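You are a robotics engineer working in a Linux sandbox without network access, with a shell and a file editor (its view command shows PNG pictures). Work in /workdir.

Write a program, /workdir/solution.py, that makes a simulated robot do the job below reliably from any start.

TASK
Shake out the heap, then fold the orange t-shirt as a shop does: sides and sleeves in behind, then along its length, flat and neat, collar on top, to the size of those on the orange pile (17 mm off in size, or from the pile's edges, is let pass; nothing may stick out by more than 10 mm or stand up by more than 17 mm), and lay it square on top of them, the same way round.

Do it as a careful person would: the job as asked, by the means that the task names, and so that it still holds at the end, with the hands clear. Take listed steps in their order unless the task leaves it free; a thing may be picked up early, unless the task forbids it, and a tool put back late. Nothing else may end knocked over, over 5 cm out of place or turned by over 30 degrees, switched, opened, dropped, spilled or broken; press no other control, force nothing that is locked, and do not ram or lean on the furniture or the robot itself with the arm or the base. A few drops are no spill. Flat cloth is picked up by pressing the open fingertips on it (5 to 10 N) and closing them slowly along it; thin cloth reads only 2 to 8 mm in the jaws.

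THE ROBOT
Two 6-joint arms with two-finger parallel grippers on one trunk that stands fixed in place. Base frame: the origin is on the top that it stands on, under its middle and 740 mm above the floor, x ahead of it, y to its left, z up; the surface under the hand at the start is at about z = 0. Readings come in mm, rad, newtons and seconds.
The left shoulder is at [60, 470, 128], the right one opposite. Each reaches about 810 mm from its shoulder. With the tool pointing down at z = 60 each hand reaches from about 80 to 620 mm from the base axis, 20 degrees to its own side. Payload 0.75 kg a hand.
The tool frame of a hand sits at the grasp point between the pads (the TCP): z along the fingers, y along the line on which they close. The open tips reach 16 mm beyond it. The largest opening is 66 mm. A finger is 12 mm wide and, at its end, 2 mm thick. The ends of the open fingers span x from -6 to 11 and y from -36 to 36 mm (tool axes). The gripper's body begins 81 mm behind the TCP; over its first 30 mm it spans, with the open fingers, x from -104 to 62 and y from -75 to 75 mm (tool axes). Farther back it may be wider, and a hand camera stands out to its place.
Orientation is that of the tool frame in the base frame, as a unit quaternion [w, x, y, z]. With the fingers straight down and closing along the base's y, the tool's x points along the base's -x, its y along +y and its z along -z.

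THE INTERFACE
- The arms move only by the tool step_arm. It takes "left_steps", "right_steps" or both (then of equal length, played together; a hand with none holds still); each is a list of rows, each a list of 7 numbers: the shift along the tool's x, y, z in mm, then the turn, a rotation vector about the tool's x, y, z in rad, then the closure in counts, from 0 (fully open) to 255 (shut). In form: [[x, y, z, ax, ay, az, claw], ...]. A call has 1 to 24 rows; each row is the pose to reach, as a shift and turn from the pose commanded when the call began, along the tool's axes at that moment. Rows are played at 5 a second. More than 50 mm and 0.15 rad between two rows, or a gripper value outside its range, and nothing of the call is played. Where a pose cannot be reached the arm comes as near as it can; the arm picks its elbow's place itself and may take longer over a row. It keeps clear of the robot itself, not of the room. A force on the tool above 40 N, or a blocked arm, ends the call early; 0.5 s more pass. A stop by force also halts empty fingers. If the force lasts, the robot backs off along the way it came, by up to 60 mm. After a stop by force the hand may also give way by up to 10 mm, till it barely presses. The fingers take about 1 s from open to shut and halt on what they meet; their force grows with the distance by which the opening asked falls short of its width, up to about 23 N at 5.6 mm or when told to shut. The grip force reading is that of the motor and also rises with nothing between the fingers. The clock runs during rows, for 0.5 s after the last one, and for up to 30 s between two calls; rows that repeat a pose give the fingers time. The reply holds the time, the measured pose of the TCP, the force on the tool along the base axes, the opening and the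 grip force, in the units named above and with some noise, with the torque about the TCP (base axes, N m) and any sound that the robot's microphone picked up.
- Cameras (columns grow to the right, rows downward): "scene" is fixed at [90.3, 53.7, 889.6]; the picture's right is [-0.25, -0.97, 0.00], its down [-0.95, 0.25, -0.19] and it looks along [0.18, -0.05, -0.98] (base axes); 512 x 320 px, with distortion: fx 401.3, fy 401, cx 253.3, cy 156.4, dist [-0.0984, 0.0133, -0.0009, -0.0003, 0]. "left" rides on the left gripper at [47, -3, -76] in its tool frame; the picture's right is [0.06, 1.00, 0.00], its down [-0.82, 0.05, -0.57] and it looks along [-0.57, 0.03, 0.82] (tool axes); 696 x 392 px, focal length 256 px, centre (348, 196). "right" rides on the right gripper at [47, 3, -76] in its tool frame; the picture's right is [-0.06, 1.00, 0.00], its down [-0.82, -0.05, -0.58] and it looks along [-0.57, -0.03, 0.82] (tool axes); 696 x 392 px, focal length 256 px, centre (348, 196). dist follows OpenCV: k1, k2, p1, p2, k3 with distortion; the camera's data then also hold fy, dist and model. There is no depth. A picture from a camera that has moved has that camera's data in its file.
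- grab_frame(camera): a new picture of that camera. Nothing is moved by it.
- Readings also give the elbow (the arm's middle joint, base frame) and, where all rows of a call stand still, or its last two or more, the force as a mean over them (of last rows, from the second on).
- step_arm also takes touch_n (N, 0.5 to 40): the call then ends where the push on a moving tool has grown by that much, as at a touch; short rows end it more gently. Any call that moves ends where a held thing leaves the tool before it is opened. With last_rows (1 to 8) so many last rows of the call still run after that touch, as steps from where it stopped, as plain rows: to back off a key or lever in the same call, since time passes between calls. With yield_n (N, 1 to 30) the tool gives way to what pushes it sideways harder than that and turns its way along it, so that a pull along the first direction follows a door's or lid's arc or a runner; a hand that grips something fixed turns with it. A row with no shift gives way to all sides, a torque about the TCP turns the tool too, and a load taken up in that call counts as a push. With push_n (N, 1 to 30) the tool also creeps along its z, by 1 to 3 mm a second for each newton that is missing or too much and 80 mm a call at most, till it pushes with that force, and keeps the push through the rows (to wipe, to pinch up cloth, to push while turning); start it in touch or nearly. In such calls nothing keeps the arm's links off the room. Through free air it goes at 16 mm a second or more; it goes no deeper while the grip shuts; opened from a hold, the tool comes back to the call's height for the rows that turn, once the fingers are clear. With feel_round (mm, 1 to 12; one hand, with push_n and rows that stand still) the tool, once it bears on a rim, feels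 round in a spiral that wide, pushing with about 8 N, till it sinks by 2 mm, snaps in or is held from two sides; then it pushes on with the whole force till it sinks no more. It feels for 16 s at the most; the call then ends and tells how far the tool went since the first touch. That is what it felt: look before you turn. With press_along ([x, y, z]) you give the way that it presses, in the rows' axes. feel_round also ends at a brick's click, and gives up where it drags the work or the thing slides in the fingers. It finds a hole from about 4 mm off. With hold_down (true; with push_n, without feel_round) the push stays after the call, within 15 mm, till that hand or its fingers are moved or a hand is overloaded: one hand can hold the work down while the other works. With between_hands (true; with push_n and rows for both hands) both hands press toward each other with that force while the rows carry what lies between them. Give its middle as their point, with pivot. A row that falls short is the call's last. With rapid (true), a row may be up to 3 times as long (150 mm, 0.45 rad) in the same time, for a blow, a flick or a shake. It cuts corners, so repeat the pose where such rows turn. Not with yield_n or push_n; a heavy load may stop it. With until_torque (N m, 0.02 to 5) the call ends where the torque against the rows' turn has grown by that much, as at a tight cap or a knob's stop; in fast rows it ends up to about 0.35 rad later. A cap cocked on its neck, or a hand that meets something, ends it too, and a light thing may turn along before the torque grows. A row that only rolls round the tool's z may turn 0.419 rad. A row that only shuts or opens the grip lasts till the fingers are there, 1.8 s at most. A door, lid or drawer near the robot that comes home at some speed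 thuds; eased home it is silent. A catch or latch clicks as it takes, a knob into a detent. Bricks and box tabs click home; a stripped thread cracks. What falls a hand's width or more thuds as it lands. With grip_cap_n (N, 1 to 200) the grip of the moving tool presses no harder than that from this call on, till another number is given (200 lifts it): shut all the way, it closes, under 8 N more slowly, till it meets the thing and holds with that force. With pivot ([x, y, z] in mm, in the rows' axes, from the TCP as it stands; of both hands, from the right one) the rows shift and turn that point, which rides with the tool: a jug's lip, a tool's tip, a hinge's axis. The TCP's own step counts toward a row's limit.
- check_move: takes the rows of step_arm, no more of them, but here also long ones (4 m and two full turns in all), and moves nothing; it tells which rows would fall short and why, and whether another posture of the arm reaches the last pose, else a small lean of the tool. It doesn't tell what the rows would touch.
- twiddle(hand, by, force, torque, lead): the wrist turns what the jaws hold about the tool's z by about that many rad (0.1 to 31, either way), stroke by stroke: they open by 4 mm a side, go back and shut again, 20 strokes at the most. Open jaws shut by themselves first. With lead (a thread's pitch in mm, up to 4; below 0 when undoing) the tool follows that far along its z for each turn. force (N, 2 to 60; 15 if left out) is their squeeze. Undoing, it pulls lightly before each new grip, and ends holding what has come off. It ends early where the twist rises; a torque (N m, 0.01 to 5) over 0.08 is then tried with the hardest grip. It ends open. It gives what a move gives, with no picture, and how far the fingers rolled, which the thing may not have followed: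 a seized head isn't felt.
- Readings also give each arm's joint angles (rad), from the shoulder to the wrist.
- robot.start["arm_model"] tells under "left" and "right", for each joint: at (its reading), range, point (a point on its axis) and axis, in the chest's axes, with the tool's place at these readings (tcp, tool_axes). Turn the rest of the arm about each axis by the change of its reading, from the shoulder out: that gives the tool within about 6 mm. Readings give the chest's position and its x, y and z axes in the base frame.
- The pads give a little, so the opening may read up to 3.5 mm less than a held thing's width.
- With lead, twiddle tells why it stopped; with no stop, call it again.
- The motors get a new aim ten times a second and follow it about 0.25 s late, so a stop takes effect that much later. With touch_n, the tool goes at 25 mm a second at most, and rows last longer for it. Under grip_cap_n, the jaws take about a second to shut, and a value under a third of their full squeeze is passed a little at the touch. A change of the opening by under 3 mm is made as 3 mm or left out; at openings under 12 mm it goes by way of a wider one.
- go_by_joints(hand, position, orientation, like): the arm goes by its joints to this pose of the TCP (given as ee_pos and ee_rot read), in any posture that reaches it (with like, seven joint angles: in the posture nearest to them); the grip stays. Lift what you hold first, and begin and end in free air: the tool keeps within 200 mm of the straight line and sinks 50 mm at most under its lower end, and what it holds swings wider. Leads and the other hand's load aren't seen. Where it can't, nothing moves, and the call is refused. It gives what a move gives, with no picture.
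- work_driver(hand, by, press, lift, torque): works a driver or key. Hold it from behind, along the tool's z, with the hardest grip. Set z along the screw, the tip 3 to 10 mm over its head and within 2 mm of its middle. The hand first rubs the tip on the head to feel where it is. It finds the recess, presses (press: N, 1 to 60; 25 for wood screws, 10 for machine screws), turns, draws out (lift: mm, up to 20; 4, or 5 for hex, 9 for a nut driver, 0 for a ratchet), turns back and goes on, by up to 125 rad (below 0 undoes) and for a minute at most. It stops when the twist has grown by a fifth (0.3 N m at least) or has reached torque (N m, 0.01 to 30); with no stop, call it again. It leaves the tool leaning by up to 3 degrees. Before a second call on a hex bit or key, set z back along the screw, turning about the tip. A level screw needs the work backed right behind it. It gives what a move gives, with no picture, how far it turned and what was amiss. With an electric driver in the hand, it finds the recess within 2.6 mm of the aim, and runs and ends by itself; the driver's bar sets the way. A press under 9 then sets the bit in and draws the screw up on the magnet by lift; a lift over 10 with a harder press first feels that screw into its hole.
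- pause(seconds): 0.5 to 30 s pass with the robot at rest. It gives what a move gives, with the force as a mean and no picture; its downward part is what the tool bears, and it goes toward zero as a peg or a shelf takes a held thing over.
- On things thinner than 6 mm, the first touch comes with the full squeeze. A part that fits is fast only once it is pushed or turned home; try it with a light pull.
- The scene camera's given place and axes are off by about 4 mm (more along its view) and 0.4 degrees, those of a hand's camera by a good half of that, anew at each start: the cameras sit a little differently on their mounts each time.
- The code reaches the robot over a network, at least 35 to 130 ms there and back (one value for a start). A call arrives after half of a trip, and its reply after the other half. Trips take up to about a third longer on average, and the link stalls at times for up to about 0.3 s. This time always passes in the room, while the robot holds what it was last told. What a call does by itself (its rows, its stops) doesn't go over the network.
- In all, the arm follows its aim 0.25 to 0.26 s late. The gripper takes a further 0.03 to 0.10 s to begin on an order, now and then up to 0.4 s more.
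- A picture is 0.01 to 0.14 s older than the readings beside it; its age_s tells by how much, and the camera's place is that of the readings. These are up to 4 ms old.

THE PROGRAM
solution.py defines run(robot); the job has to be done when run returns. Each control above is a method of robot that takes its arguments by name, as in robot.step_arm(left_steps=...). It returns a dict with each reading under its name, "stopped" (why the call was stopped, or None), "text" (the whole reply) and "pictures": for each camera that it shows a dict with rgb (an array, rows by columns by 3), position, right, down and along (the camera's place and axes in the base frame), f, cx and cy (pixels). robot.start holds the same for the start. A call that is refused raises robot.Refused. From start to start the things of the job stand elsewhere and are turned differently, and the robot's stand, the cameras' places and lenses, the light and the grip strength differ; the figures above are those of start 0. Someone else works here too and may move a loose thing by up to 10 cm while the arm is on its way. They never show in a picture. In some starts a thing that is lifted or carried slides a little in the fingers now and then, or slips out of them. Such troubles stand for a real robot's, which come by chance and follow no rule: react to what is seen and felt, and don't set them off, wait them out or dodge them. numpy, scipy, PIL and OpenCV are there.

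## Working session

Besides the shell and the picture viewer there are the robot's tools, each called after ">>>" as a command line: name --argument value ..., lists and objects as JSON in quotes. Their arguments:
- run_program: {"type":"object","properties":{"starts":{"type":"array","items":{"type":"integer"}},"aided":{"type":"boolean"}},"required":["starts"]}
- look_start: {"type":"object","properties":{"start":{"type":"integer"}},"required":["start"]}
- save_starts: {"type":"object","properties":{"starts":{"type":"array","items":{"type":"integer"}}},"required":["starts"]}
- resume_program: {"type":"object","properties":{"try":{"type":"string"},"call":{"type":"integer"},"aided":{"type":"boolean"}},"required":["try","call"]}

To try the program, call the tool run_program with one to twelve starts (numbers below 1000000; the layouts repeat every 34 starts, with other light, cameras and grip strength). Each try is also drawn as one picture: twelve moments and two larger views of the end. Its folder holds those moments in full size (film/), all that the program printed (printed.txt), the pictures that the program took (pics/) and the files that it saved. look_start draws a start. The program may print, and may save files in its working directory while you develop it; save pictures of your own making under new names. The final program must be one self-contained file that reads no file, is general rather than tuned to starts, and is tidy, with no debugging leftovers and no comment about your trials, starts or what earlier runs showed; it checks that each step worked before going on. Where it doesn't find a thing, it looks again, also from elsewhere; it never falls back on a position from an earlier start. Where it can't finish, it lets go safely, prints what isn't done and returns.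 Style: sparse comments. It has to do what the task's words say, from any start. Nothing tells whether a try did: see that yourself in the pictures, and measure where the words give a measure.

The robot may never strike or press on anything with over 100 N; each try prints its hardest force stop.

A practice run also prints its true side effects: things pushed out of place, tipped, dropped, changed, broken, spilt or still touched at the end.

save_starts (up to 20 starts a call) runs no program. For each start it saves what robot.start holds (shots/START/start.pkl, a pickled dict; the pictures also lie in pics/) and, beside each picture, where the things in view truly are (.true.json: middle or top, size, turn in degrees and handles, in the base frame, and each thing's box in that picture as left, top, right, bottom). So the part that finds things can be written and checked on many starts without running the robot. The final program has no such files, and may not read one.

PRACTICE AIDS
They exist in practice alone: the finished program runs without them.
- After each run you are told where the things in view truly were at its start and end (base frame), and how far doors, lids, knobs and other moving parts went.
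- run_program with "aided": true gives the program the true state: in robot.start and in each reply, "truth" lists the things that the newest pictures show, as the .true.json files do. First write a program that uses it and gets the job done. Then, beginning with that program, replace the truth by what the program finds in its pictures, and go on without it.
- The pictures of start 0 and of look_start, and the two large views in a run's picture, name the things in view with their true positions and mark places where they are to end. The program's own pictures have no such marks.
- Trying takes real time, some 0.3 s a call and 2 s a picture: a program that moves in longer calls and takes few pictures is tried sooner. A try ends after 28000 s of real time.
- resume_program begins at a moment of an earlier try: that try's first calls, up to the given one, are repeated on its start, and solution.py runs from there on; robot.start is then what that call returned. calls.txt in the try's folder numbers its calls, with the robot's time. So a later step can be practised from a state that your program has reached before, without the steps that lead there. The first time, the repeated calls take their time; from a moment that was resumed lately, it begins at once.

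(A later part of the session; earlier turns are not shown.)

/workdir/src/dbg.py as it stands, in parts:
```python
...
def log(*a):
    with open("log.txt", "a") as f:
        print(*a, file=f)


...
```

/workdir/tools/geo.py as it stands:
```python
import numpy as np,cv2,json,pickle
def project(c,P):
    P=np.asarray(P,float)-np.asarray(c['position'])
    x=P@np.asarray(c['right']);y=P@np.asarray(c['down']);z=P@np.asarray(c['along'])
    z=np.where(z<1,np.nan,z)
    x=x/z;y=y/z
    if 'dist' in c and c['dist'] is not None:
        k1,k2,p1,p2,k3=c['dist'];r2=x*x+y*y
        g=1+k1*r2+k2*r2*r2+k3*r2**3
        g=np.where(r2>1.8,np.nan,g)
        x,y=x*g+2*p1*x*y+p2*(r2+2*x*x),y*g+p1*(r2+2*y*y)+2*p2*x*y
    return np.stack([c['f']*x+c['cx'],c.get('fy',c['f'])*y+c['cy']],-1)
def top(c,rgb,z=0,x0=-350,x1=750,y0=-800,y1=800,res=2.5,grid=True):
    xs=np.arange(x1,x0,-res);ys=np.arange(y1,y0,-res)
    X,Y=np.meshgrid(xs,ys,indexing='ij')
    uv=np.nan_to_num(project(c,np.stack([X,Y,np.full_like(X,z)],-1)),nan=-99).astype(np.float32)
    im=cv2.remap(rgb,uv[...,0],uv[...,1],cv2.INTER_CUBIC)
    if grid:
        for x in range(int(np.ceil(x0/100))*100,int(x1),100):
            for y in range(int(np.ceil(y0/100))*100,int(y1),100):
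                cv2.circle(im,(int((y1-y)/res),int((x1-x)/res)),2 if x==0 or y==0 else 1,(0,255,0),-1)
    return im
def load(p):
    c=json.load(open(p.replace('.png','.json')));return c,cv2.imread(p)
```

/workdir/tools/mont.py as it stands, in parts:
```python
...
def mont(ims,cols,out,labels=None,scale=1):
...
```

>>> run_program --starts '[60,94,128,162,196,230,264,298,332,366,400,434]' --aided true

```text
start 60: the program ran to its end; ended at 35 s after 17 calls; force stops 0; side effects: shirt is still touched; picture: runs/011_start60/film.png
truly, at the start (base frame, mm): orange t-shirt middle [283.0, 175.0, 32.0], its own corners (two of the hem, then the upper outer ends) [[205.0, 194.0, 1.0], [277.0, 180.0, 1.0], [301.0, 65.0, 1.0], [252.0, 265.0, 1.0]], the middle of its top edge [356.0, 129.0, 5.0], 21% lying open
truly, at the end (base frame, mm): orange t-shirt middle [409.0, 54.0, 19.0], its own corners (two of the hem, then the upper outer ends) [[181.0, 76.0, 2.0], [377.0, -173.0, 11.0], [533.0, -115.0, 9.0], [380.0, 260.0, 112.0]], the middle of its top edge [480.0, 78.0, 2.0], 61% lying open; folded orange t-shirt middle [46.0, -200.0, 18.0], turned -97.0 degrees; shirt board middle [33.0, -195.0, 4.0], turned -95.0 degrees; folded orange t-shirt middle [36.0, -200.0, 39.0], turned -94.0 degrees

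start 94: the program ran to its end; ended at 41 s after 17 calls; force stops 0; side effects: shirt is still touched; picture: runs/011_start94/film.png
truly, at the start (base frame, mm): orange t-shirt middle [283.0, 175.0, 32.0], its own corners (two of the hem, then the upper outer ends) [[205.0, 194.0, 1.0], [277.0, 180.0, 1.0], [301.0, 65.0, 1.0], [252.0, 265.0, 1.0]], the middle of its top edge [356.0, 129.0, 5.0], 21% lying open
truly, at the end (base frame, mm): orange t-shirt middle [411.0, 56.0, 19.0], its own corners (two of the hem, then the upper outer ends) [[190.0, 68.0, 2.0], [384.0, -164.0, 13.0], [532.0, -112.0, 2.0], [383.0, 261.0, 114.0]], the middle of its top edge [444.0, 81.0, 2.0], 58% lying open; folded orange t-shirt middle [46.0, -200.0, 18.0], turned -97.0 degrees; shirt board middle [33.0, -195.0, 4.0], turned -95.0 degrees; folded orange t-shirt middle [36.0, -200.0, 39.0], turned -94.0 degrees

start 128: the program ran to its end; ended at 36 s after 17 calls; force stops 0; side effects: shirt is still touched; picture: runs/011_start128/film.png
truly, at the start (base frame, mm): orange t-shirt middle [283.0, 175.0, 32.0], its own corners (two of the hem, then the upper outer ends) [[205.0, 194.0, 1.0], [277.0, 180.0, 1.0], [301.0, 65.0, 1.0], [252.0, 265.0, 1.0]], the middle of its top edge [356.0, 129.0, 5.0], 21% lying open
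truly, at the end (base frame, mm): orange t-shirt middle [412.0, 58.0, 19.0], its own corners (two of the hem, then the upper outer ends) [[187.0, 74.0, 2.0], [383.0, -168.0, 11.0], [539.0, -108.0, 13.0], [384.0, 262.0, 115.0]], the middle of its top edge [476.0, 79.0, 2.0], 59% lying open; folded orange t-shirt middle [46.0, -200.0, 18.0], turned -97.0 degrees; shirt board middle [33.0, -195.0, 4.0], turned -95.0 degrees; folded orange t-shirt middle [36.0, -200.0, 39.0], turned -94.0 degrees

start 162: the program ran to its end; ended at 34 s after 17 calls; force stops 0; side effects: shirt is still touched; picture: runs/011_start162/film.png
truly, at the start (base frame, mm): orange t-shirt middle [283.0, 175.0, 32.0], its own corners (two of the hem, then the upper outer ends) [[205.0, 194.0, 1.0], [277.0, 180.0, 1.0], [301.0, 65.0, 1.0], [252.0, 265.0, 1.0]], the middle of its top edge [356.0, 129.0, 5.0], 21% lying open
truly, at the end (base frame, mm): orange t-shirt middle [410.0, 56.0, 19.0], its own corners (two of the hem, then the upper outer ends) [[190.0, 78.0, 2.0], [381.0, -168.0, 11.0], [551.0, -115.0, 11.0], [383.0, 258.0, 119.0]], the middle of its top edge [473.0, 83.0, 2.0], 60% lying open; folded orange t-shirt middle [46.0, -200.0, 18.0], turned -97.0 degrees; shirt board middle [33.0, -195.0, 4.0], turned -95.0 degrees; folded orange t-shirt middle [36.0, -200.0, 39.0], turned -94.0 degrees

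start 196: the program ran to its end; ended at 128 s after 77 calls; force stops 0; side effects: none; picture: runs/011_start196/film.png
truly, at the start (base frame, mm): orange t-shirt middle [283.0, 175.0, 32.0], its own corners (two of the hem, then the upper outer ends) [[205.0, 194.0, 1.0], [277.0, 180.0, 1.0], [301.0, 65.0, 1.0], [252.0, 265.0, 1.0]], the middle of its top edge [356.0, 129.0, 5.0], 21% lying open
truly, at the end (base frame, mm): orange t-shirt middle [-26.0, -193.0, 64.0], its own corners (two of the hem, then the upper outer ends) [[84.0, -285.0, 58.0], [136.0, -151.0, 67.0], [-90.0, -255.0, 65.0], [-41.0, -179.0, 69.0]], the middle of its top edge [76.0, -193.0, 76.0], 27% lying open; folded orange t-shirt middle [36.0, -200.0, 39.0], turned -94.0 degrees

start 230: the program ran to its end; ended at 31 s after 17 calls; force stops 0; side effects: shirt is still touched; picture: runs/011_start230/film.png
truly, at the start (base frame, mm): orange t-shirt middle [283.0, 175.0, 32.0], its own corners (two of the hem, then the upper outer ends) [[205.0, 194.0, 1.0], [277.0, 180.0, 1.0], [301.0, 65.0, 1.0], [252.0, 265.0, 1.0]], the middle of its top edge [356.0, 129.0, 5.0], 21% lying open
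truly, at the end (base frame, mm): orange t-shirt middle [360.0, 86.0, 43.0], its own corners (two of the hem, then the upper outer ends) [[200.0, 126.0, 2.0], [416.0, -100.0, 2.0], [449.0, -97.0, 9.0], [324.0, 236.0, 213.0]], the middle of its top edge [405.0, 129.0, 11.0], 35% lying open; folded orange t-shirt middle [46.0, -200.0, 18.0], turned -97.0 degrees; shirt board middle [33.0, -195.0, 4.0], turned -95.0 degrees; folded orange t-shirt middle [36.0, -200.0, 39.0], turned -94.0 degrees

start 264: the program ran to its end; ended at 126 s after 75 calls; force stops 0; side effects: none; picture: runs/011_start264/film.png
truly, at the start (base frame, mm): orange t-shirt middle [283.0, 175.0, 32.0], its own corners (two of the hem, then the upper outer ends) [[205.0, 194.0, 1.0], [277.0, 180.0, 1.0], [301.0, 65.0, 1.0], [252.0, 265.0, 1.0]], the middle of its top edge [356.0, 129.0, 5.0], 21% lying open
truly, at the end (base frame, mm): orange t-shirt middle [16.0, -209.0, 78.0], its own corners (two of the hem, then the upper outer ends) [[87.0, -207.0, 51.0], [71.0, -164.0, 55.0], [-3.0, -196.0, 84.0], [137.0, -274.0, 41.0]], the middle of its top edge [77.0, -188.0, 61.0], 20% lying open

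start 298: the program ran to its end; ended at 144 s after 77 calls; force stops 0; side effects: none; picture: runs/011_start298/film.png
truly, at the start (base frame, mm): orange t-shirt middle [283.0, 175.0, 32.0], its own corners (two of the hem, then the upper outer ends) [[205.0, 194.0, 1.0], [277.0, 180.0, 1.0], [301.0, 65.0, 1.0], [252.0, 265.0, 1.0]], the middle of its top edge [356.0, 129.0, 5.0], 21% lying open
truly, at the end (base frame, mm): orange t-shirt middle [39.0, -208.0, 66.0], its own corners (two of the hem, then the upper outer ends) [[-115.0, -119.0, 7.0], [63.0, -243.0, 51.0], [145.0, -177.0, 51.0], [57.0, -250.0, 62.0]], the middle of its top edge [126.0, -247.0, 58.0], 31% lying open; folded orange t-shirt middle [36.0, -200.0, 39.0], turned -94.0 degrees

start 332: the program ran to its end; ended at 148 s after 86 calls; force stops 0; side effects: none; picture: runs/011_start332/film.png
truly, at the start (base frame, mm): orange t-shirt middle [283.0, 175.0, 32.0], its own corners (two of the hem, then the upper outer ends) [[205.0, 194.0, 1.0], [277.0, 180.0, 1.0], [301.0, 65.0, 1.0], [252.0, 265.0, 1.0]], the middle of its top edge [356.0, 129.0, 5.0], 21% lying open
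truly, at the end (base frame, mm): orange t-shirt middle [9.0, -207.0, 73.0], its own corners (two of the hem, then the upper outer ends) [[72.0, -239.0, 54.0], [-12.0, -273.0, 51.0], [10.0, -241.0, 83.0], [32.0, -183.0, 81.0]], the middle of its top edge [127.0, -176.0, 59.0], 24% lying open

start 366: the program ran to its end; ended at 32 s after 17 calls; force stops 0; side effects: shirt is still touched; picture: runs/011_start366/film.png
truly, at the start (base frame, mm): orange t-shirt middle [283.0, 175.0, 32.0], its own corners (two of the hem, then the upper outer ends) [[205.0, 194.0, 1.0], [277.0, 180.0, 1.0], [301.0, 65.0, 1.0], [252.0, 265.0, 1.0]], the middle of its top edge [356.0, 129.0, 5.0], 21% lying open
truly, at the end (base frame, mm): orange t-shirt middle [408.0, 51.0, 19.0], its own corners (two of the hem, then the upper outer ends) [[185.0, 77.0, 2.0], [371.0, -171.0, 12.0], [526.0, -121.0, 13.0], [383.0, 255.0, 118.0]], the middle of its top edge [466.0, 74.0, 2.0], 58% lying open; folded orange t-shirt middle [46.0, -200.0, 18.0], turned -97.0 degrees; shirt board middle [33.0, -195.0, 4.0], turned -95.0 degrees; folded orange t-shirt middle [36.0, -200.0, 39.0], turned -94.0 degrees

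start 400: the program ran to its end; ended at 39 s after 17 calls; force stops 0; side effects: shirt is still touched; picture: runs/011_start400/film.png
truly, at the start (base frame, mm): orange t-shirt middle [283.0, 175.0, 32.0], its own corners (two of the hem, then the upper outer ends) [[205.0, 194.0, 1.0], [277.0, 180.0, 1.0], [301.0, 65.0, 1.0], [252.0, 265.0, 1.0]], the middle of its top edge [356.0, 129.0, 5.0], 21% lying open
truly, at the end (base frame, mm): orange t-shirt middle [394.0, 71.0, 32.0], its own corners (two of the hem, then the upper outer ends) [[193.0, 89.0, 2.0], [401.0, -134.0, 12.0], [505.0, -105.0, 8.0], [363.0, 260.0, 151.0]], the middle of its top edge [465.0, 117.0, 2.0], 50% lying open; folded orange t-shirt middle [46.0, -200.0, 18.0], turned -97.0 degrees; folded orange t-shirt middle [36.0, -200.0, 39.0], turned -94.0 degrees; shirt board middle [33.0, -195.0, 4.0], turned -95.0 degrees

start 434: the program ran to its end; ended at 30 s after 18 calls; force stops 0; side effects: shirt is still touched; picture: runs/011_start434/film.png
truly, at the start (base frame, mm): orange t-shirt middle [283.0, 175.0, 32.0], its own corners (two of the hem, then the upper outer ends) [[205.0, 194.0, 1.0], [277.0, 180.0, 1.0], [301.0, 65.0, 1.0], [252.0, 265.0, 1.0]], the middle of its top edge [356.0, 129.0, 5.0], 21% lying open
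truly, at the end (base frame, mm): orange t-shirt middle [389.0, 76.0, 30.0], its own corners (two of the hem, then the upper outer ends) [[184.0, 95.0, 2.0], [399.0, -137.0, 12.0], [493.0, -97.0, 14.0], [357.0, 250.0, 164.0]], the middle of its top edge [448.0, 115.0, 2.0], 50% lying open; folded orange t-shirt middle [46.0, -200.0, 18.0], turned -97.0 degrees; shirt board middle [33.0, -195.0, 4.0], turned -95.0 degrees; folded orange t-shirt middle [36.0, -200.0, 39.0], turned -94.0 degrees
```

```bash
cd /workdir; for s in 60 230 434; do cut -c1-230 runs/011_start$s/log.txt; done; ls runs/011_start60/pics
```

```text
60 (110, 'str', (295, 100), 'z', 0, 'str', 'L1', 'roll')
[t=4.2 r=10] 18r  | l [251,279,24] e[3,-3,5] op 44.9 F[1,0,4] | r [309,63,18] e[5,-1,2] op 44.9 F[0,-1,3]
    truth [[205,194,1],[277,180,1],[301,66,1],[252,265,1],[356,129,5]] open 0.21 top 111.0
[t=12.6 r=186] 11r {'push_n': 6,'press_along': [0.29552020666133944,-9.926815623979025e-18,0.9553364891256062]} | l [251,279,24] e[5,-5,-5] op 3.2 F[-2,0,11] | r [309,63,18] e[3,2,-6] op 7.0 F[-1,-3,9]
    truth [[206,196,1],[277,180,1],[307,74,6],[260,265,5],[356,126,5]] open 0.2 top 109.0
[t=13.6 r=213] 2r  | l [251,279,79] e[-1,1,-5] op 3.2 F[1,0,-5] | r [309,63,71] e[0,-3,-12] op 6.4 F[4,6,-2]
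    truth [[205,195,1],[276,178,1],[302,68,54],[255,273,59],[357,126,6]] open 0.21 top 107.0
[t=16.6 r=297] 12r  | l [217,244,423] e[-1,1,2] op 3.2 F[-1,3,-8] | r [380,-206,422] e[8,9,9] op 6.4 F[0,1,-4]
    truth [[247,123,119],[373,-138,155],[382,-190,427],[222,228,414],[323,16,325]] open 0.16 top 441.0
[t=18.7 r=351] 5r {'rapid': True} | l [217,244,423] e[-2,0,4] op 3.2 F[-2,3,-8] | r [380,-206,422] e[0,4,25] op 6.4 F[-5,0,-5]
    truth [[250,112,125],[349,-163,170],[374,-195,443],[221,228,416],[325,14,336]] open 0.17 top 457.0
== hung by cuffs
[t=22.2 r=441] 14r  | l [380,271,123] e[-6,-1,1] op 3.2 F[-5,2,-1] | r [543,-178,123] e[1,3,21] op 6.4 F[-13,-4,-3]
    truth [[206,72,2],[358,-196,11],[541,-168,139],[377,260,110],[479,43,33]] open 0.55 top 154.0
== hem down
[t=25.4 r=506] 9r  | r [380,-250,256] e[5,4,10] op 65.8 F[1,1,-4]
    truth [[185,71,2],[377,-173,11],[533,-115,9],[378,261,111],[480,78,2]] open 0.61 top 119.0
== S1 dropped
[t=27.5 r=548] 7r  | r [230,0,216] e[1,-4,20] op 47.8 F[-4,-12,-6]
    truth [[185,71,2],[377,-173,11],[533,-115,9],[379,261,111],[480,78,2]] open 0.61 top 119.0
[t=29.2 r=583] 6r  | r [201,73,19] e[3,-1,22] op 47.8 F[0,2,3]
    truth [[185,71,2],[377,-173,11],[533,-115,9],[379,261,111],[480,78,2]] open 0.61 top 120.0
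[t=33.6 r=685] 11r {'push_n': 6,'press_along': [-1.1802642143624493e-16,2.9356465118148316e-19,1.0]} | r [201,73,19] e[5,0,-7] op 0.0 F[2,8,15]
    truth [[181,80,0],[377,-173,11],[533,-115,9],[380,260,112],[480,78,2]] open 0.61 top 120.0
[t=34.9 r=711] 2r  | r [201,73,52] e[2,-5,-9] op 0.0 F[0,-1,-4]
    truth [[181,76,2],[377,-173,11],[533,-115,9],[380,260,112],[480,78,2]] open 0.61 top 120.0
missed H
230 (210, 'in', (325, 70), 'z', 0, 'in', 'L1', 'roll')
[t=4.2 r=10] 18r  | l [251,279,24] e[3,0,5] op 46.2 F[-1,-1,4] | r [309,63,18] e[3,-3,3] op 45.1 F[0,3,4]
    truth [[205,194,1],[277,180,1],[301,66,1],[252,265,1],[356,129,5]] open 0.21 top 111.0
[t=8.0 r=91] 11r {'push_n': 6,'press_along': [0.29552020666133944,-9.926815623979025e-18,0.9553364891256062]} | l [251,279,24] e[5,-2,-5] op 3.0 F[-2,-2,10] | r [309,63,18] e[1,-1,-8] op 4.4 F[-2,-1,10]
    truth [[205,196,1],[277,180,1],[305,68,17],[263,266,6],[356,125,5]] open 0.2 top 109.0
[t=9.0 r=118] 2r  | l [251,279,79] e[-2,5,-3] op 2.6 F[-1,0,-4] | r [309,63,70] e[0,-3,-9] op 4.4 F[0,1,-3]
    truth [[205,195,1],[276,177,1],[303,66,69],[256,273,61],[357,125,6]] open 0.21 top 106.0
[t=11.8 r=198] 11r  | l [217,244,423] e[-2,3,1] op 2.6 F[-2,3,-8] | r [380,-206,422] e[6,6,7] op 4.4 F[1,1,-4]
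    truth [[258,118,124],[360,-152,166],[381,-200,437],[223,227,415],[329,14,327]] open 0.17 top 446.0
[t=13.8 r=250] 5r {'rapid': True} | l [217,244,423] e[2,0,3] op 2.6 F[-1,2,-9] | r [380,-206,422] e[-4,0,26] op 4.4 F[-9,-2,-10]
    truth [[253,105,128],[338,-172,181],[370,-206,455],[226,224,417],[325,5,336]] open 0.17 top 464.0
== hung by cuffs
[t=16.9 r=329] 12r  | l [317,248,223] e[-3,3,2] op 2.6 F[-1,0,0] | r [481,-201,223] e[-5,-2,21] op 4.4 F[-9,-2,-4]
    truth [[249,88,2],[406,-177,4],[474,-201,250],[321,235,214],[428,17,141]] open 0.32 top 258.0
== hem down
[t=20.3 r=407] 9r  | r [380,-250,256] e[3,1,13] op 65.9 F[6,3,2]
    truth [[204,118,2],[416,-100,2],[449,-97,9],[323,236,212],[405,129,11]] open 0.35 top 218.0
== S1 dropped
[t=22.6 r=449] 7r  | r [228,-2,216] e[2,-5,17] op 35.9 F[-3,-9,-4]
    truth [[204,118,2],[416,-100,2],[449,-97,9],[324,236,212],[405,129,11]] open 0.35 top 218.0
[t=24.6 r=482] 7r  | r [227,110,18] e[1,-2,23] op 35.9 F[0,2,4]
    truth [[204,118,2],[416,-100,2],[449,-97,9],[324,236,212],[405,129,11]] open 0.35 top 218.0
[t=29.4 r=580] 11r {'push_n': 6,'press_along': [0.19866933079506105,1.2309791312267599e-17,0.9800665778412416]} | r [227,110,18] e[2,0,-5] op 0.0 F[1,1,10]
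    truth [[201,127,2],[416,-100,2],[449,-97,9],[324,236,213],[405,129,11]] open 0.35 top 218.0
[t=30.5 r=606] 2r  | r [227,110,52] e[0,-8,-16] op 0.0 F[1,1,-4]
    truth [[200,126,2],[416,-100,2],[449,-97,9],[324,236,213],[405,129,11]] open 0.35 top 218.0
missed H
434 (160, 'str', (310, 85), '', 1, 'strw', 'L1', 'roll')
[t=4.2 r=10] 18r  | l [251,279,24] e[4,-1,6] op 44.9 F[0,-1,4] | r [309,63,18] e[4,-3,1] op 44.9 F[1,1,2]
    truth [[205,194,1],[277,180,1],[301,66,1],[252,265,1],[356,129,5]] open 0.21 top 111.0
[t=7.4 r=75] 11r {'push_n': 6,'press_along': [0.29552020666133944,-9.926815623979025e-18,0.9553364891256062]} | l [251,279,24] e[4,-3,-5] op 8.6 F[-1,0,5] | r [309,63,18] e[0,-2,-8] op 8.8 F[0,1,0]
    ! stopped in row 9 (right hand): the held thing left the tool; the commanded pose is now the measured one
    truth [[206,196,1],[277,180,1],[303,67,16],[262,267,4],[356,126,5]] open 0.2 top 109.0
[t=9.1 r=119] 3r  | l [255,277,16] e[1,0,3] op 2.7 F[-2,2,4] | r [309,61,-1] e[1,1,11] op 4.8 F[1,-1,12]
    truth [[206,196,1],[277,180,1],[304,68,16],[261,266,5],[357,126,5]] open 0.2 top 109.0
[t=10.1 r=146] 2r  | l [255,277,79] e[-3,3,-8] op 2.7 F[0,0,-5] | r [309,61,70] e[-2,-2,-20] op 4.6 F[0,1,-3]
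    truth [[205,196,1],[276,178,1],[301,64,57],[258,270,56],[357,125,6]] open 0.2 top 107.0
[t=13.1 r=234] 12r  | l [217,244,423] e[-2,2,2] op 2.7 F[-2,2,-7] | r [380,-206,422] e[6,0,3] op 4.6 F[1,2,-4]
    truth [[238,111,125],[363,-150,164],[380,-206,432],[221,227,414],[331,16,335]] open 0.18 top 441.0
[t=14.9 r=282] 5r {'rapid': True} | l [217,244,423] e[-2,2,2] op 2.7 F[-3,2,-8] | r [380,-206,422] e[-3,-5,17] op 4.6 F[-9,-1,-10]
    truth [[254,109,128],[351,-163,173],[371,-211,446],[221,227,414],[328,11,343]] open 0.17 top 454.0
== hung by cuffs
[t=18.0 r=355] 12r  | l [355,262,173] e[-7,1,4] op 2.7 F[-6,2,-1] | r [519,-187,173] e[-3,-1,17] op 4.6 F[-12,-3,-4]
    truth [[227,82,2],[378,-186,11],[515,-187,195],[354,250,163],[465,35,93]] open 0.45 top 203.0
== hem down
[t=21.3 r=427] 9r  | r [380,-250,256] e[3,0,6] op 65.9 F[7,5,2]
    truth [[188,89,2],[399,-137,12],[493,-97,14],[356,250,163],[448,115,2]] open 0.5 top 170.0
== S1 dropped
[t=23.5 r=468] 7r  | r [229,-1,216] e[-1,-4,20] op 47.9 F[-4,-10,-6]
    truth [[188,89,2],[399,-137,12],[493,-97,14],[356,250,163],[448,115,2]] open 0.5 top 170.0
[t=25.3 r=498] 6r  | r [203,92,18] e[2,1,24] op 47.9 F[0,2,3]
    truth [[188,89,2],[399,-137,12],[493,-97,14],[357,250,164],[448,115,2]] open 0.49 top 171.0
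[t=28.8 r=567] 11r {'push_n': 6,'press_along': [0.09983341664682809,-1.1283712369197698e-17,0.9950041652780259]} | r [203,92,18] e[2,1,-6] op 0.0 F[0,-2,3]
    truth [[183,97,1],[399,-137,12],[493,-97,14],[357,250,164],[448,115,2]] open 0.5 top 171.0
[t=29.9 r=592] 2r  | r [203,92,52] e[1,-4,-7] op 0.0 F[1,1,-4]
    truth [[184,95,2],[399,-137,12],[493,-97,14],[357,250,164],[448,115,2]] open 0.5 top 171.0
missed H
000_left.json
000_left.png
000_right.json
000_right.png
000_scene.json
000_scene.png
008_scene.json
008_scene.png
010_scene.json
010_scene.png
012_scene.json
012_scene.png
013_right.json
013_right.png
016_right.json
016_right.png
019_right.json
019_right.png
```

```bash
cd /workdir; cat > tools/seq.py <<'E'
import sys,glob; sys.path.insert(0,'/workdir/tools')
from geo import *; from mont import mont
# seq.py run [x0 x1 y0 y1 res cols]: all scene pictures of a run, rectified
d=sys.argv[1]; a=[float(v) for v in sys.argv[2:]] or [-150,700,-400,520,2.2,4]
tags=['start']+[l[3:].strip() for l in open(d+'/log.txt') if l.startswith('==')]
ims=[];lab=[]
for k,f in enumerate(sorted(glob.glob(d+'/pics/*_scene.png'))):
    c,im=load(f); ims.append(top(c,im,0,*a[:5])); lab.append(f.split('/')[-1][:3]+' '+(tags[k] if k<len(tags) else ''))
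mont(ims[1:],int(a[5]),'/workdir/view/a.png',lab[1:])
E
python3 tools/seq.py runs/011_start332 -150 700 -400 520 2.3 5
```

```text
(no output)
```

View /workdir/view/a.png

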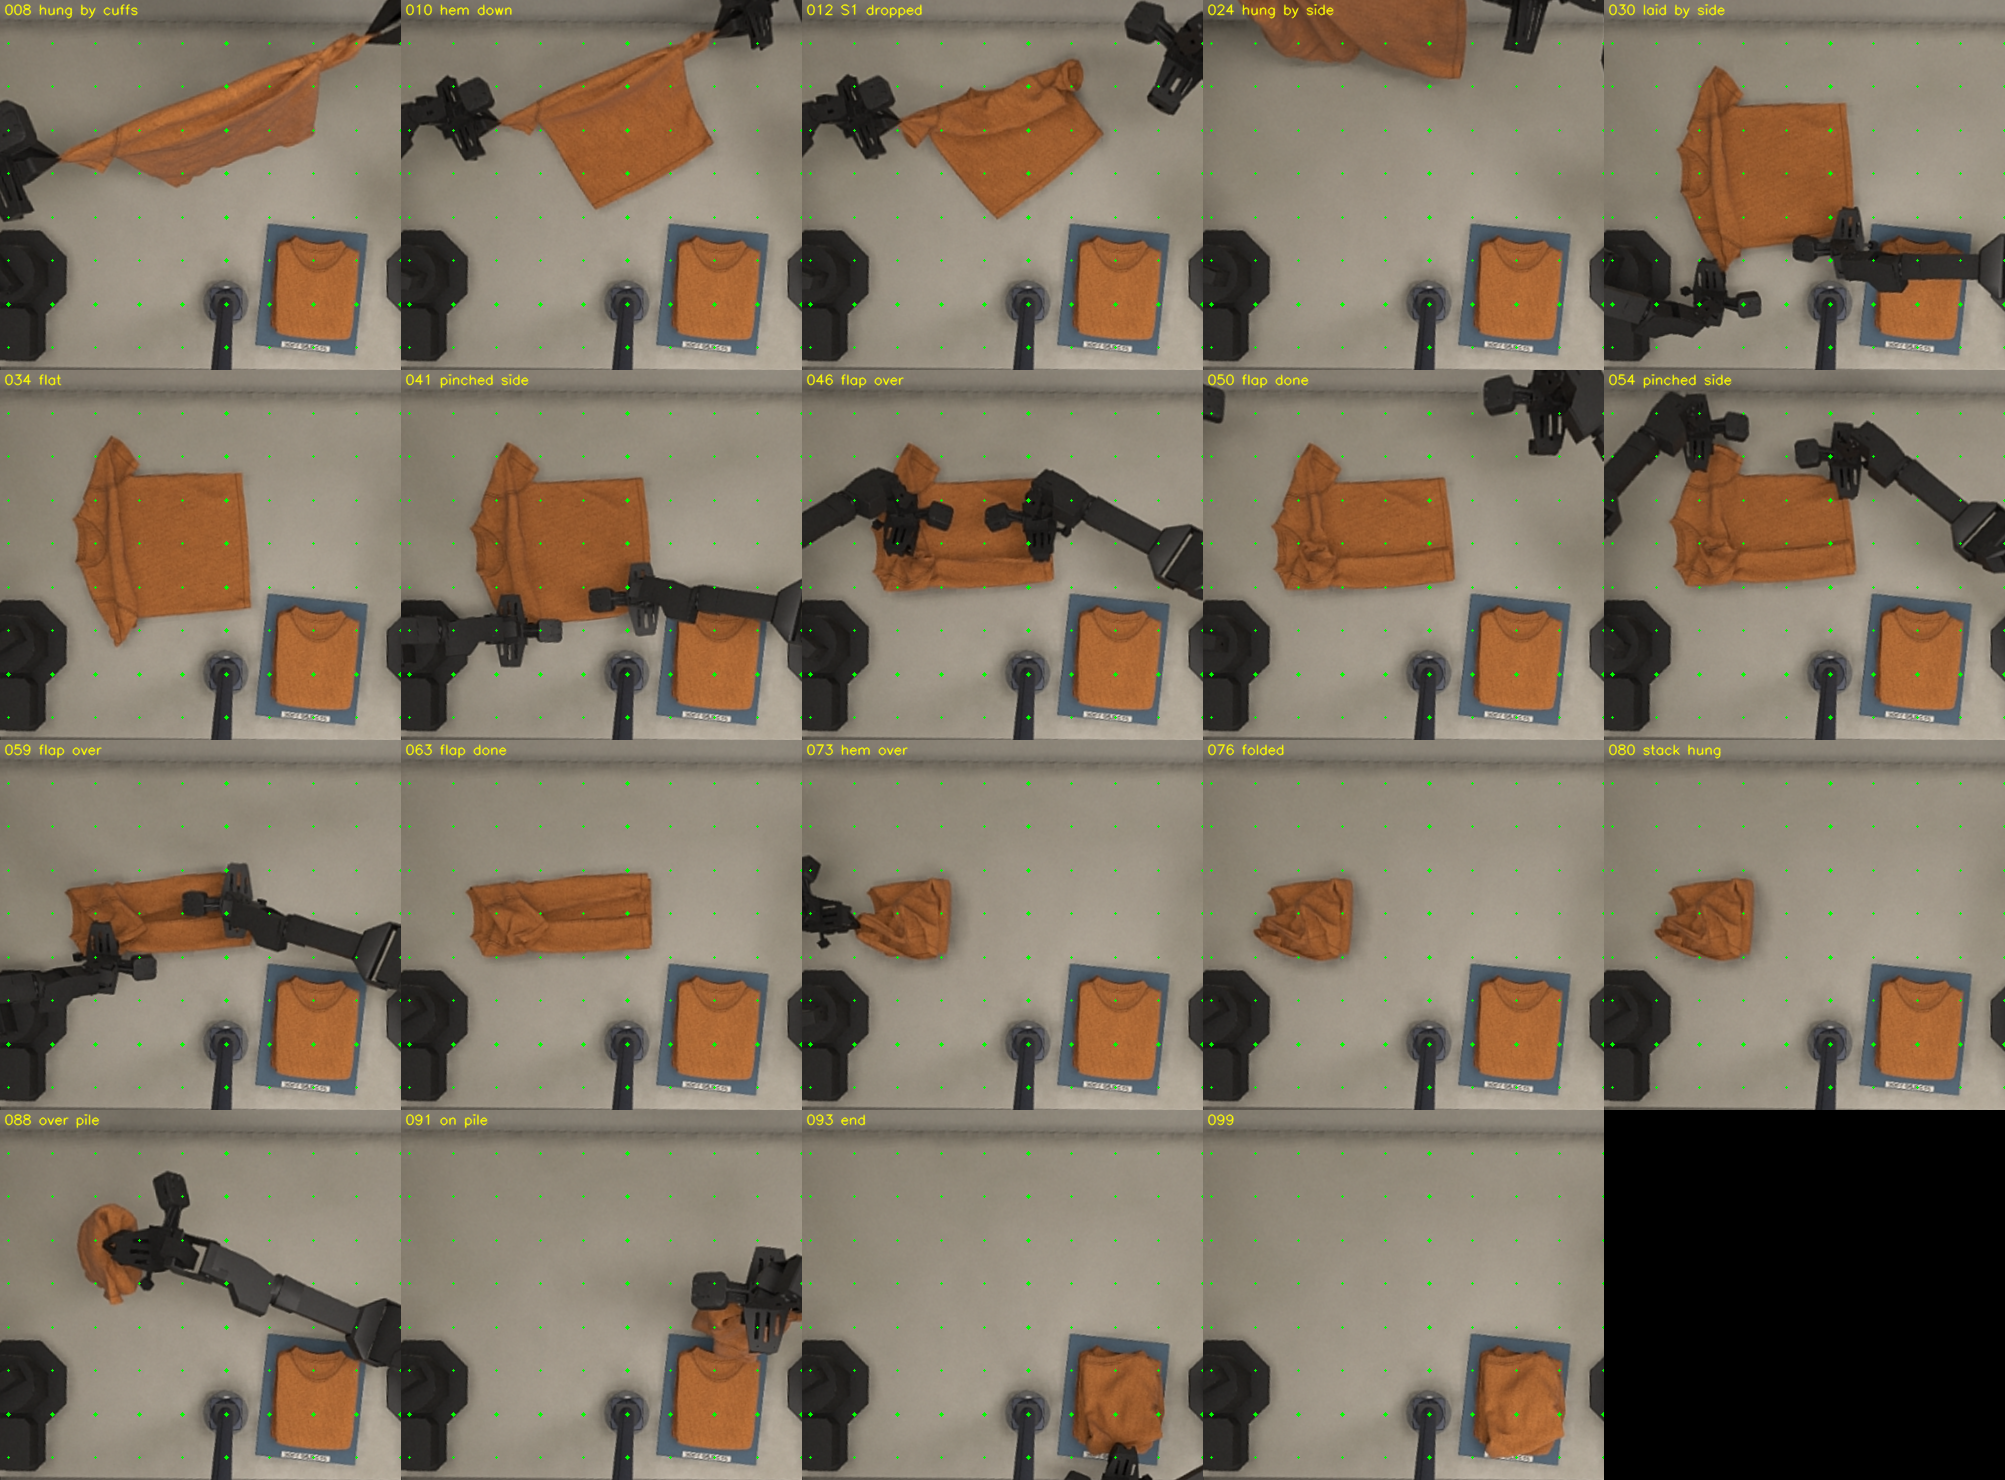

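```bash
cd /workdir; for s in 196 264 298 332; do grep -a '^\[t' runs/011_start$s/log.txt | tail -1 | cut -c1-30; done; cat > /tmp/m.py <<'E'
import sys,glob; sys.path.insert(0,'tools')
from geo import *; from mont import mont
ims=[];lab=[]
for s in (196,264,298):
    fs=sorted(glob.glob(f'runs/011_start{s}/pics/*_scene.png'))
    for f in fs[5:]:
        c,im=load(f); ims.append(top(c,im,0,-150,650,-350,480,2.9,False)); lab.append(f'{s} '+f.split('/')[-1][:3])
    while len(ims)%7: ims.append(ims[-1]*0); lab.append('')
mont(ims,7,'view/a.png',lab)
ims=[];lab=[]
for s in (60,94,162,230,196,332):
    for f in sorted(glob.glob(f'runs/011_start{s}/pics/*_right.png'))[2:4]:
        ims.append(cv2.imread(f)[60:330,170:530]); lab.append(f'{s} '+f.split('/')[-1][:3])
mont(ims,4,'view/b.png',lab,1.2)
E
python3 /tmp/m.py; for s in 60 94 128 162 196 230 264 298 332 366 400 434; do head -1 runs/011_start$s/log.txt; grep -a -A9 "S1 dropped" runs/011_start$s/log.txt | grep -a -A1 push_n | sed 's/{.*}//' | cut -c1-150; done
```

```text
[t=127.4 r=2257] 10r  | l [300
[t=126.0 r=2128] 10r  | l [300
[t=143.5 r=2486] 10r  | l [300
[t=148.0 r=2322] 10r  | l [300
60 (110, 'str', (295, 100), 'z', 0, 'str', 'L1', 'roll')
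[t=33.6 r=685] 11r  | r [201,73,19] e[5,0,-7] op 0.0 F[2,8,15]
    truth [[181,80,0],[377,-173,11],[533,-115,9],[380,260,112],[480,78,2]] open 0.61 top 120.0
94 (110, 'in', (295, 100), 'x', 0, 'in', 'L1', 'along')
[t=39.5 r=896] 11r  | r [216,62,19] e[0,1,-7] op 0.0 F[-2,-2,9]
    truth [[192,70,1],[384,-164,13],[532,-112,2],[383,261,114],[444,81,2]] open 0.58 top 123.0
128 (110, 'dia', (325, 70), 'z', 0, 'dia', 'L2', 'roll')
[t=35.1 r=771] 11r  | r [206,72,19] e[4,1,-7] op 0.0 F[-2,-6,9]
    truth [[188,78,1],[383,-168,11],[539,-108,13],[384,262,115],[476,79,2]] open 0.59 top 123.0
162 (110, 'alo', (325, 70), 'x', 0, 'strw', 'L3', 'roll')
[t=32.5 r=638] 11r  | r [218,78,19] e[4,2,-8] op 0.0 F[3,10,14]
    truth [[192,82,4],[381,-168,11],[551,-115,11],[383,258,119],[473,83,2]] open 0.6 top 126.0
196 (210, 'str', (325, 70), 'x', 0, 'str', 'L2', 'vert')
[t=33.4 r=693] 11r  | r [213,118,17] e[3,3,-4] op 2.2 F[0,-1,8]
    truth [[201,122,0],[415,-98,2],[459,-105,1],[322,235,216],[416,127,20]] open 0.36 top 223.0
230 (210, 'in', (325, 70), 'z', 0, 'in', 'L1', 'roll')
[t=29.4 r=580] 11r  | r [227,110,18] e[2,0,-5] op 0.0 F[1,1,10]
    truth [[201,127,2],[416,-100,2],[449,-97,9],[324,236,213],[405,129,11]] open 0.35 top 218.0
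264 (210, 'dia', (295, 100), 'x', 0, 'dia', 'L1', 'along')
[t=38.4 r=734] 11r  | r [222,129,17] e[4,0,-6] op 2.0 F[1,-1,9]
    truth [[215,143,1],[410,-93,2],[471,-83,8],[322,237,209],[424,146,12]] open 0.36 top 220.0
298 (210, 'strw', (310, 85), 'xz', 0, 'strw', 'L2', 'vert')
[t=29.6 r=583] 11r  | r [211,118,17] e[2,7,-2] op 1.8 F[1,4,8]
    truth [[193,126,1],[393,-107,13],[468,-92,1],[323,234,209],[392,126,8]] open 0.39 top 221.0
332 (110, 'strw', (310, 85), 'xz', 1, 'str', 'L1', 'roll')
[t=29.8 r=586] 11r  | r [212,73,19] e[3,0,-4] op 1.6 F[1,3,9]
    truth [[194,72,0],[384,-166,12],[541,-106,4],[382,255,107],[490,83,2]] open 0.59 top 121.0
366 (110, 'in', (310, 85), 'z', 1, 'in', 'L3', 'roll')
[t=31.0 r=598] 11r  | r [212,68,19] e[1,0,-7] op 0.0 F[2,3,11]
    truth [[187,76,1],[371,-171,12],[526,-121,13],[383,255,118],[466,74,2]] open 0.58 top 125.0
400 (160, 'dia', (310, 85), 'xz', 1, 'dia', 'L2', 'roll')
[t=37.8 r=758] 11r  | r [210,88,19] e[5,-2,-2] op 0.0 F[-1,-2,2]
    truth [[192,89,2],[401,-134,12],[505,-105,8],[363,260,151],[465,117,2]] open 0.5 top 169.0
434 (160, 'str', (310, 85), '', 1, 'strw', 'L1', 'roll')
[t=28.8 r=567] 11r  | r [203,92,18] e[2,1,-6] op 0.0 F[0,-2,3]
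    truth [[183,97,1],[399,-137,12],[493,-97,14],[357,250,164],[448,115,2]] open 0.5 top 171.0
```

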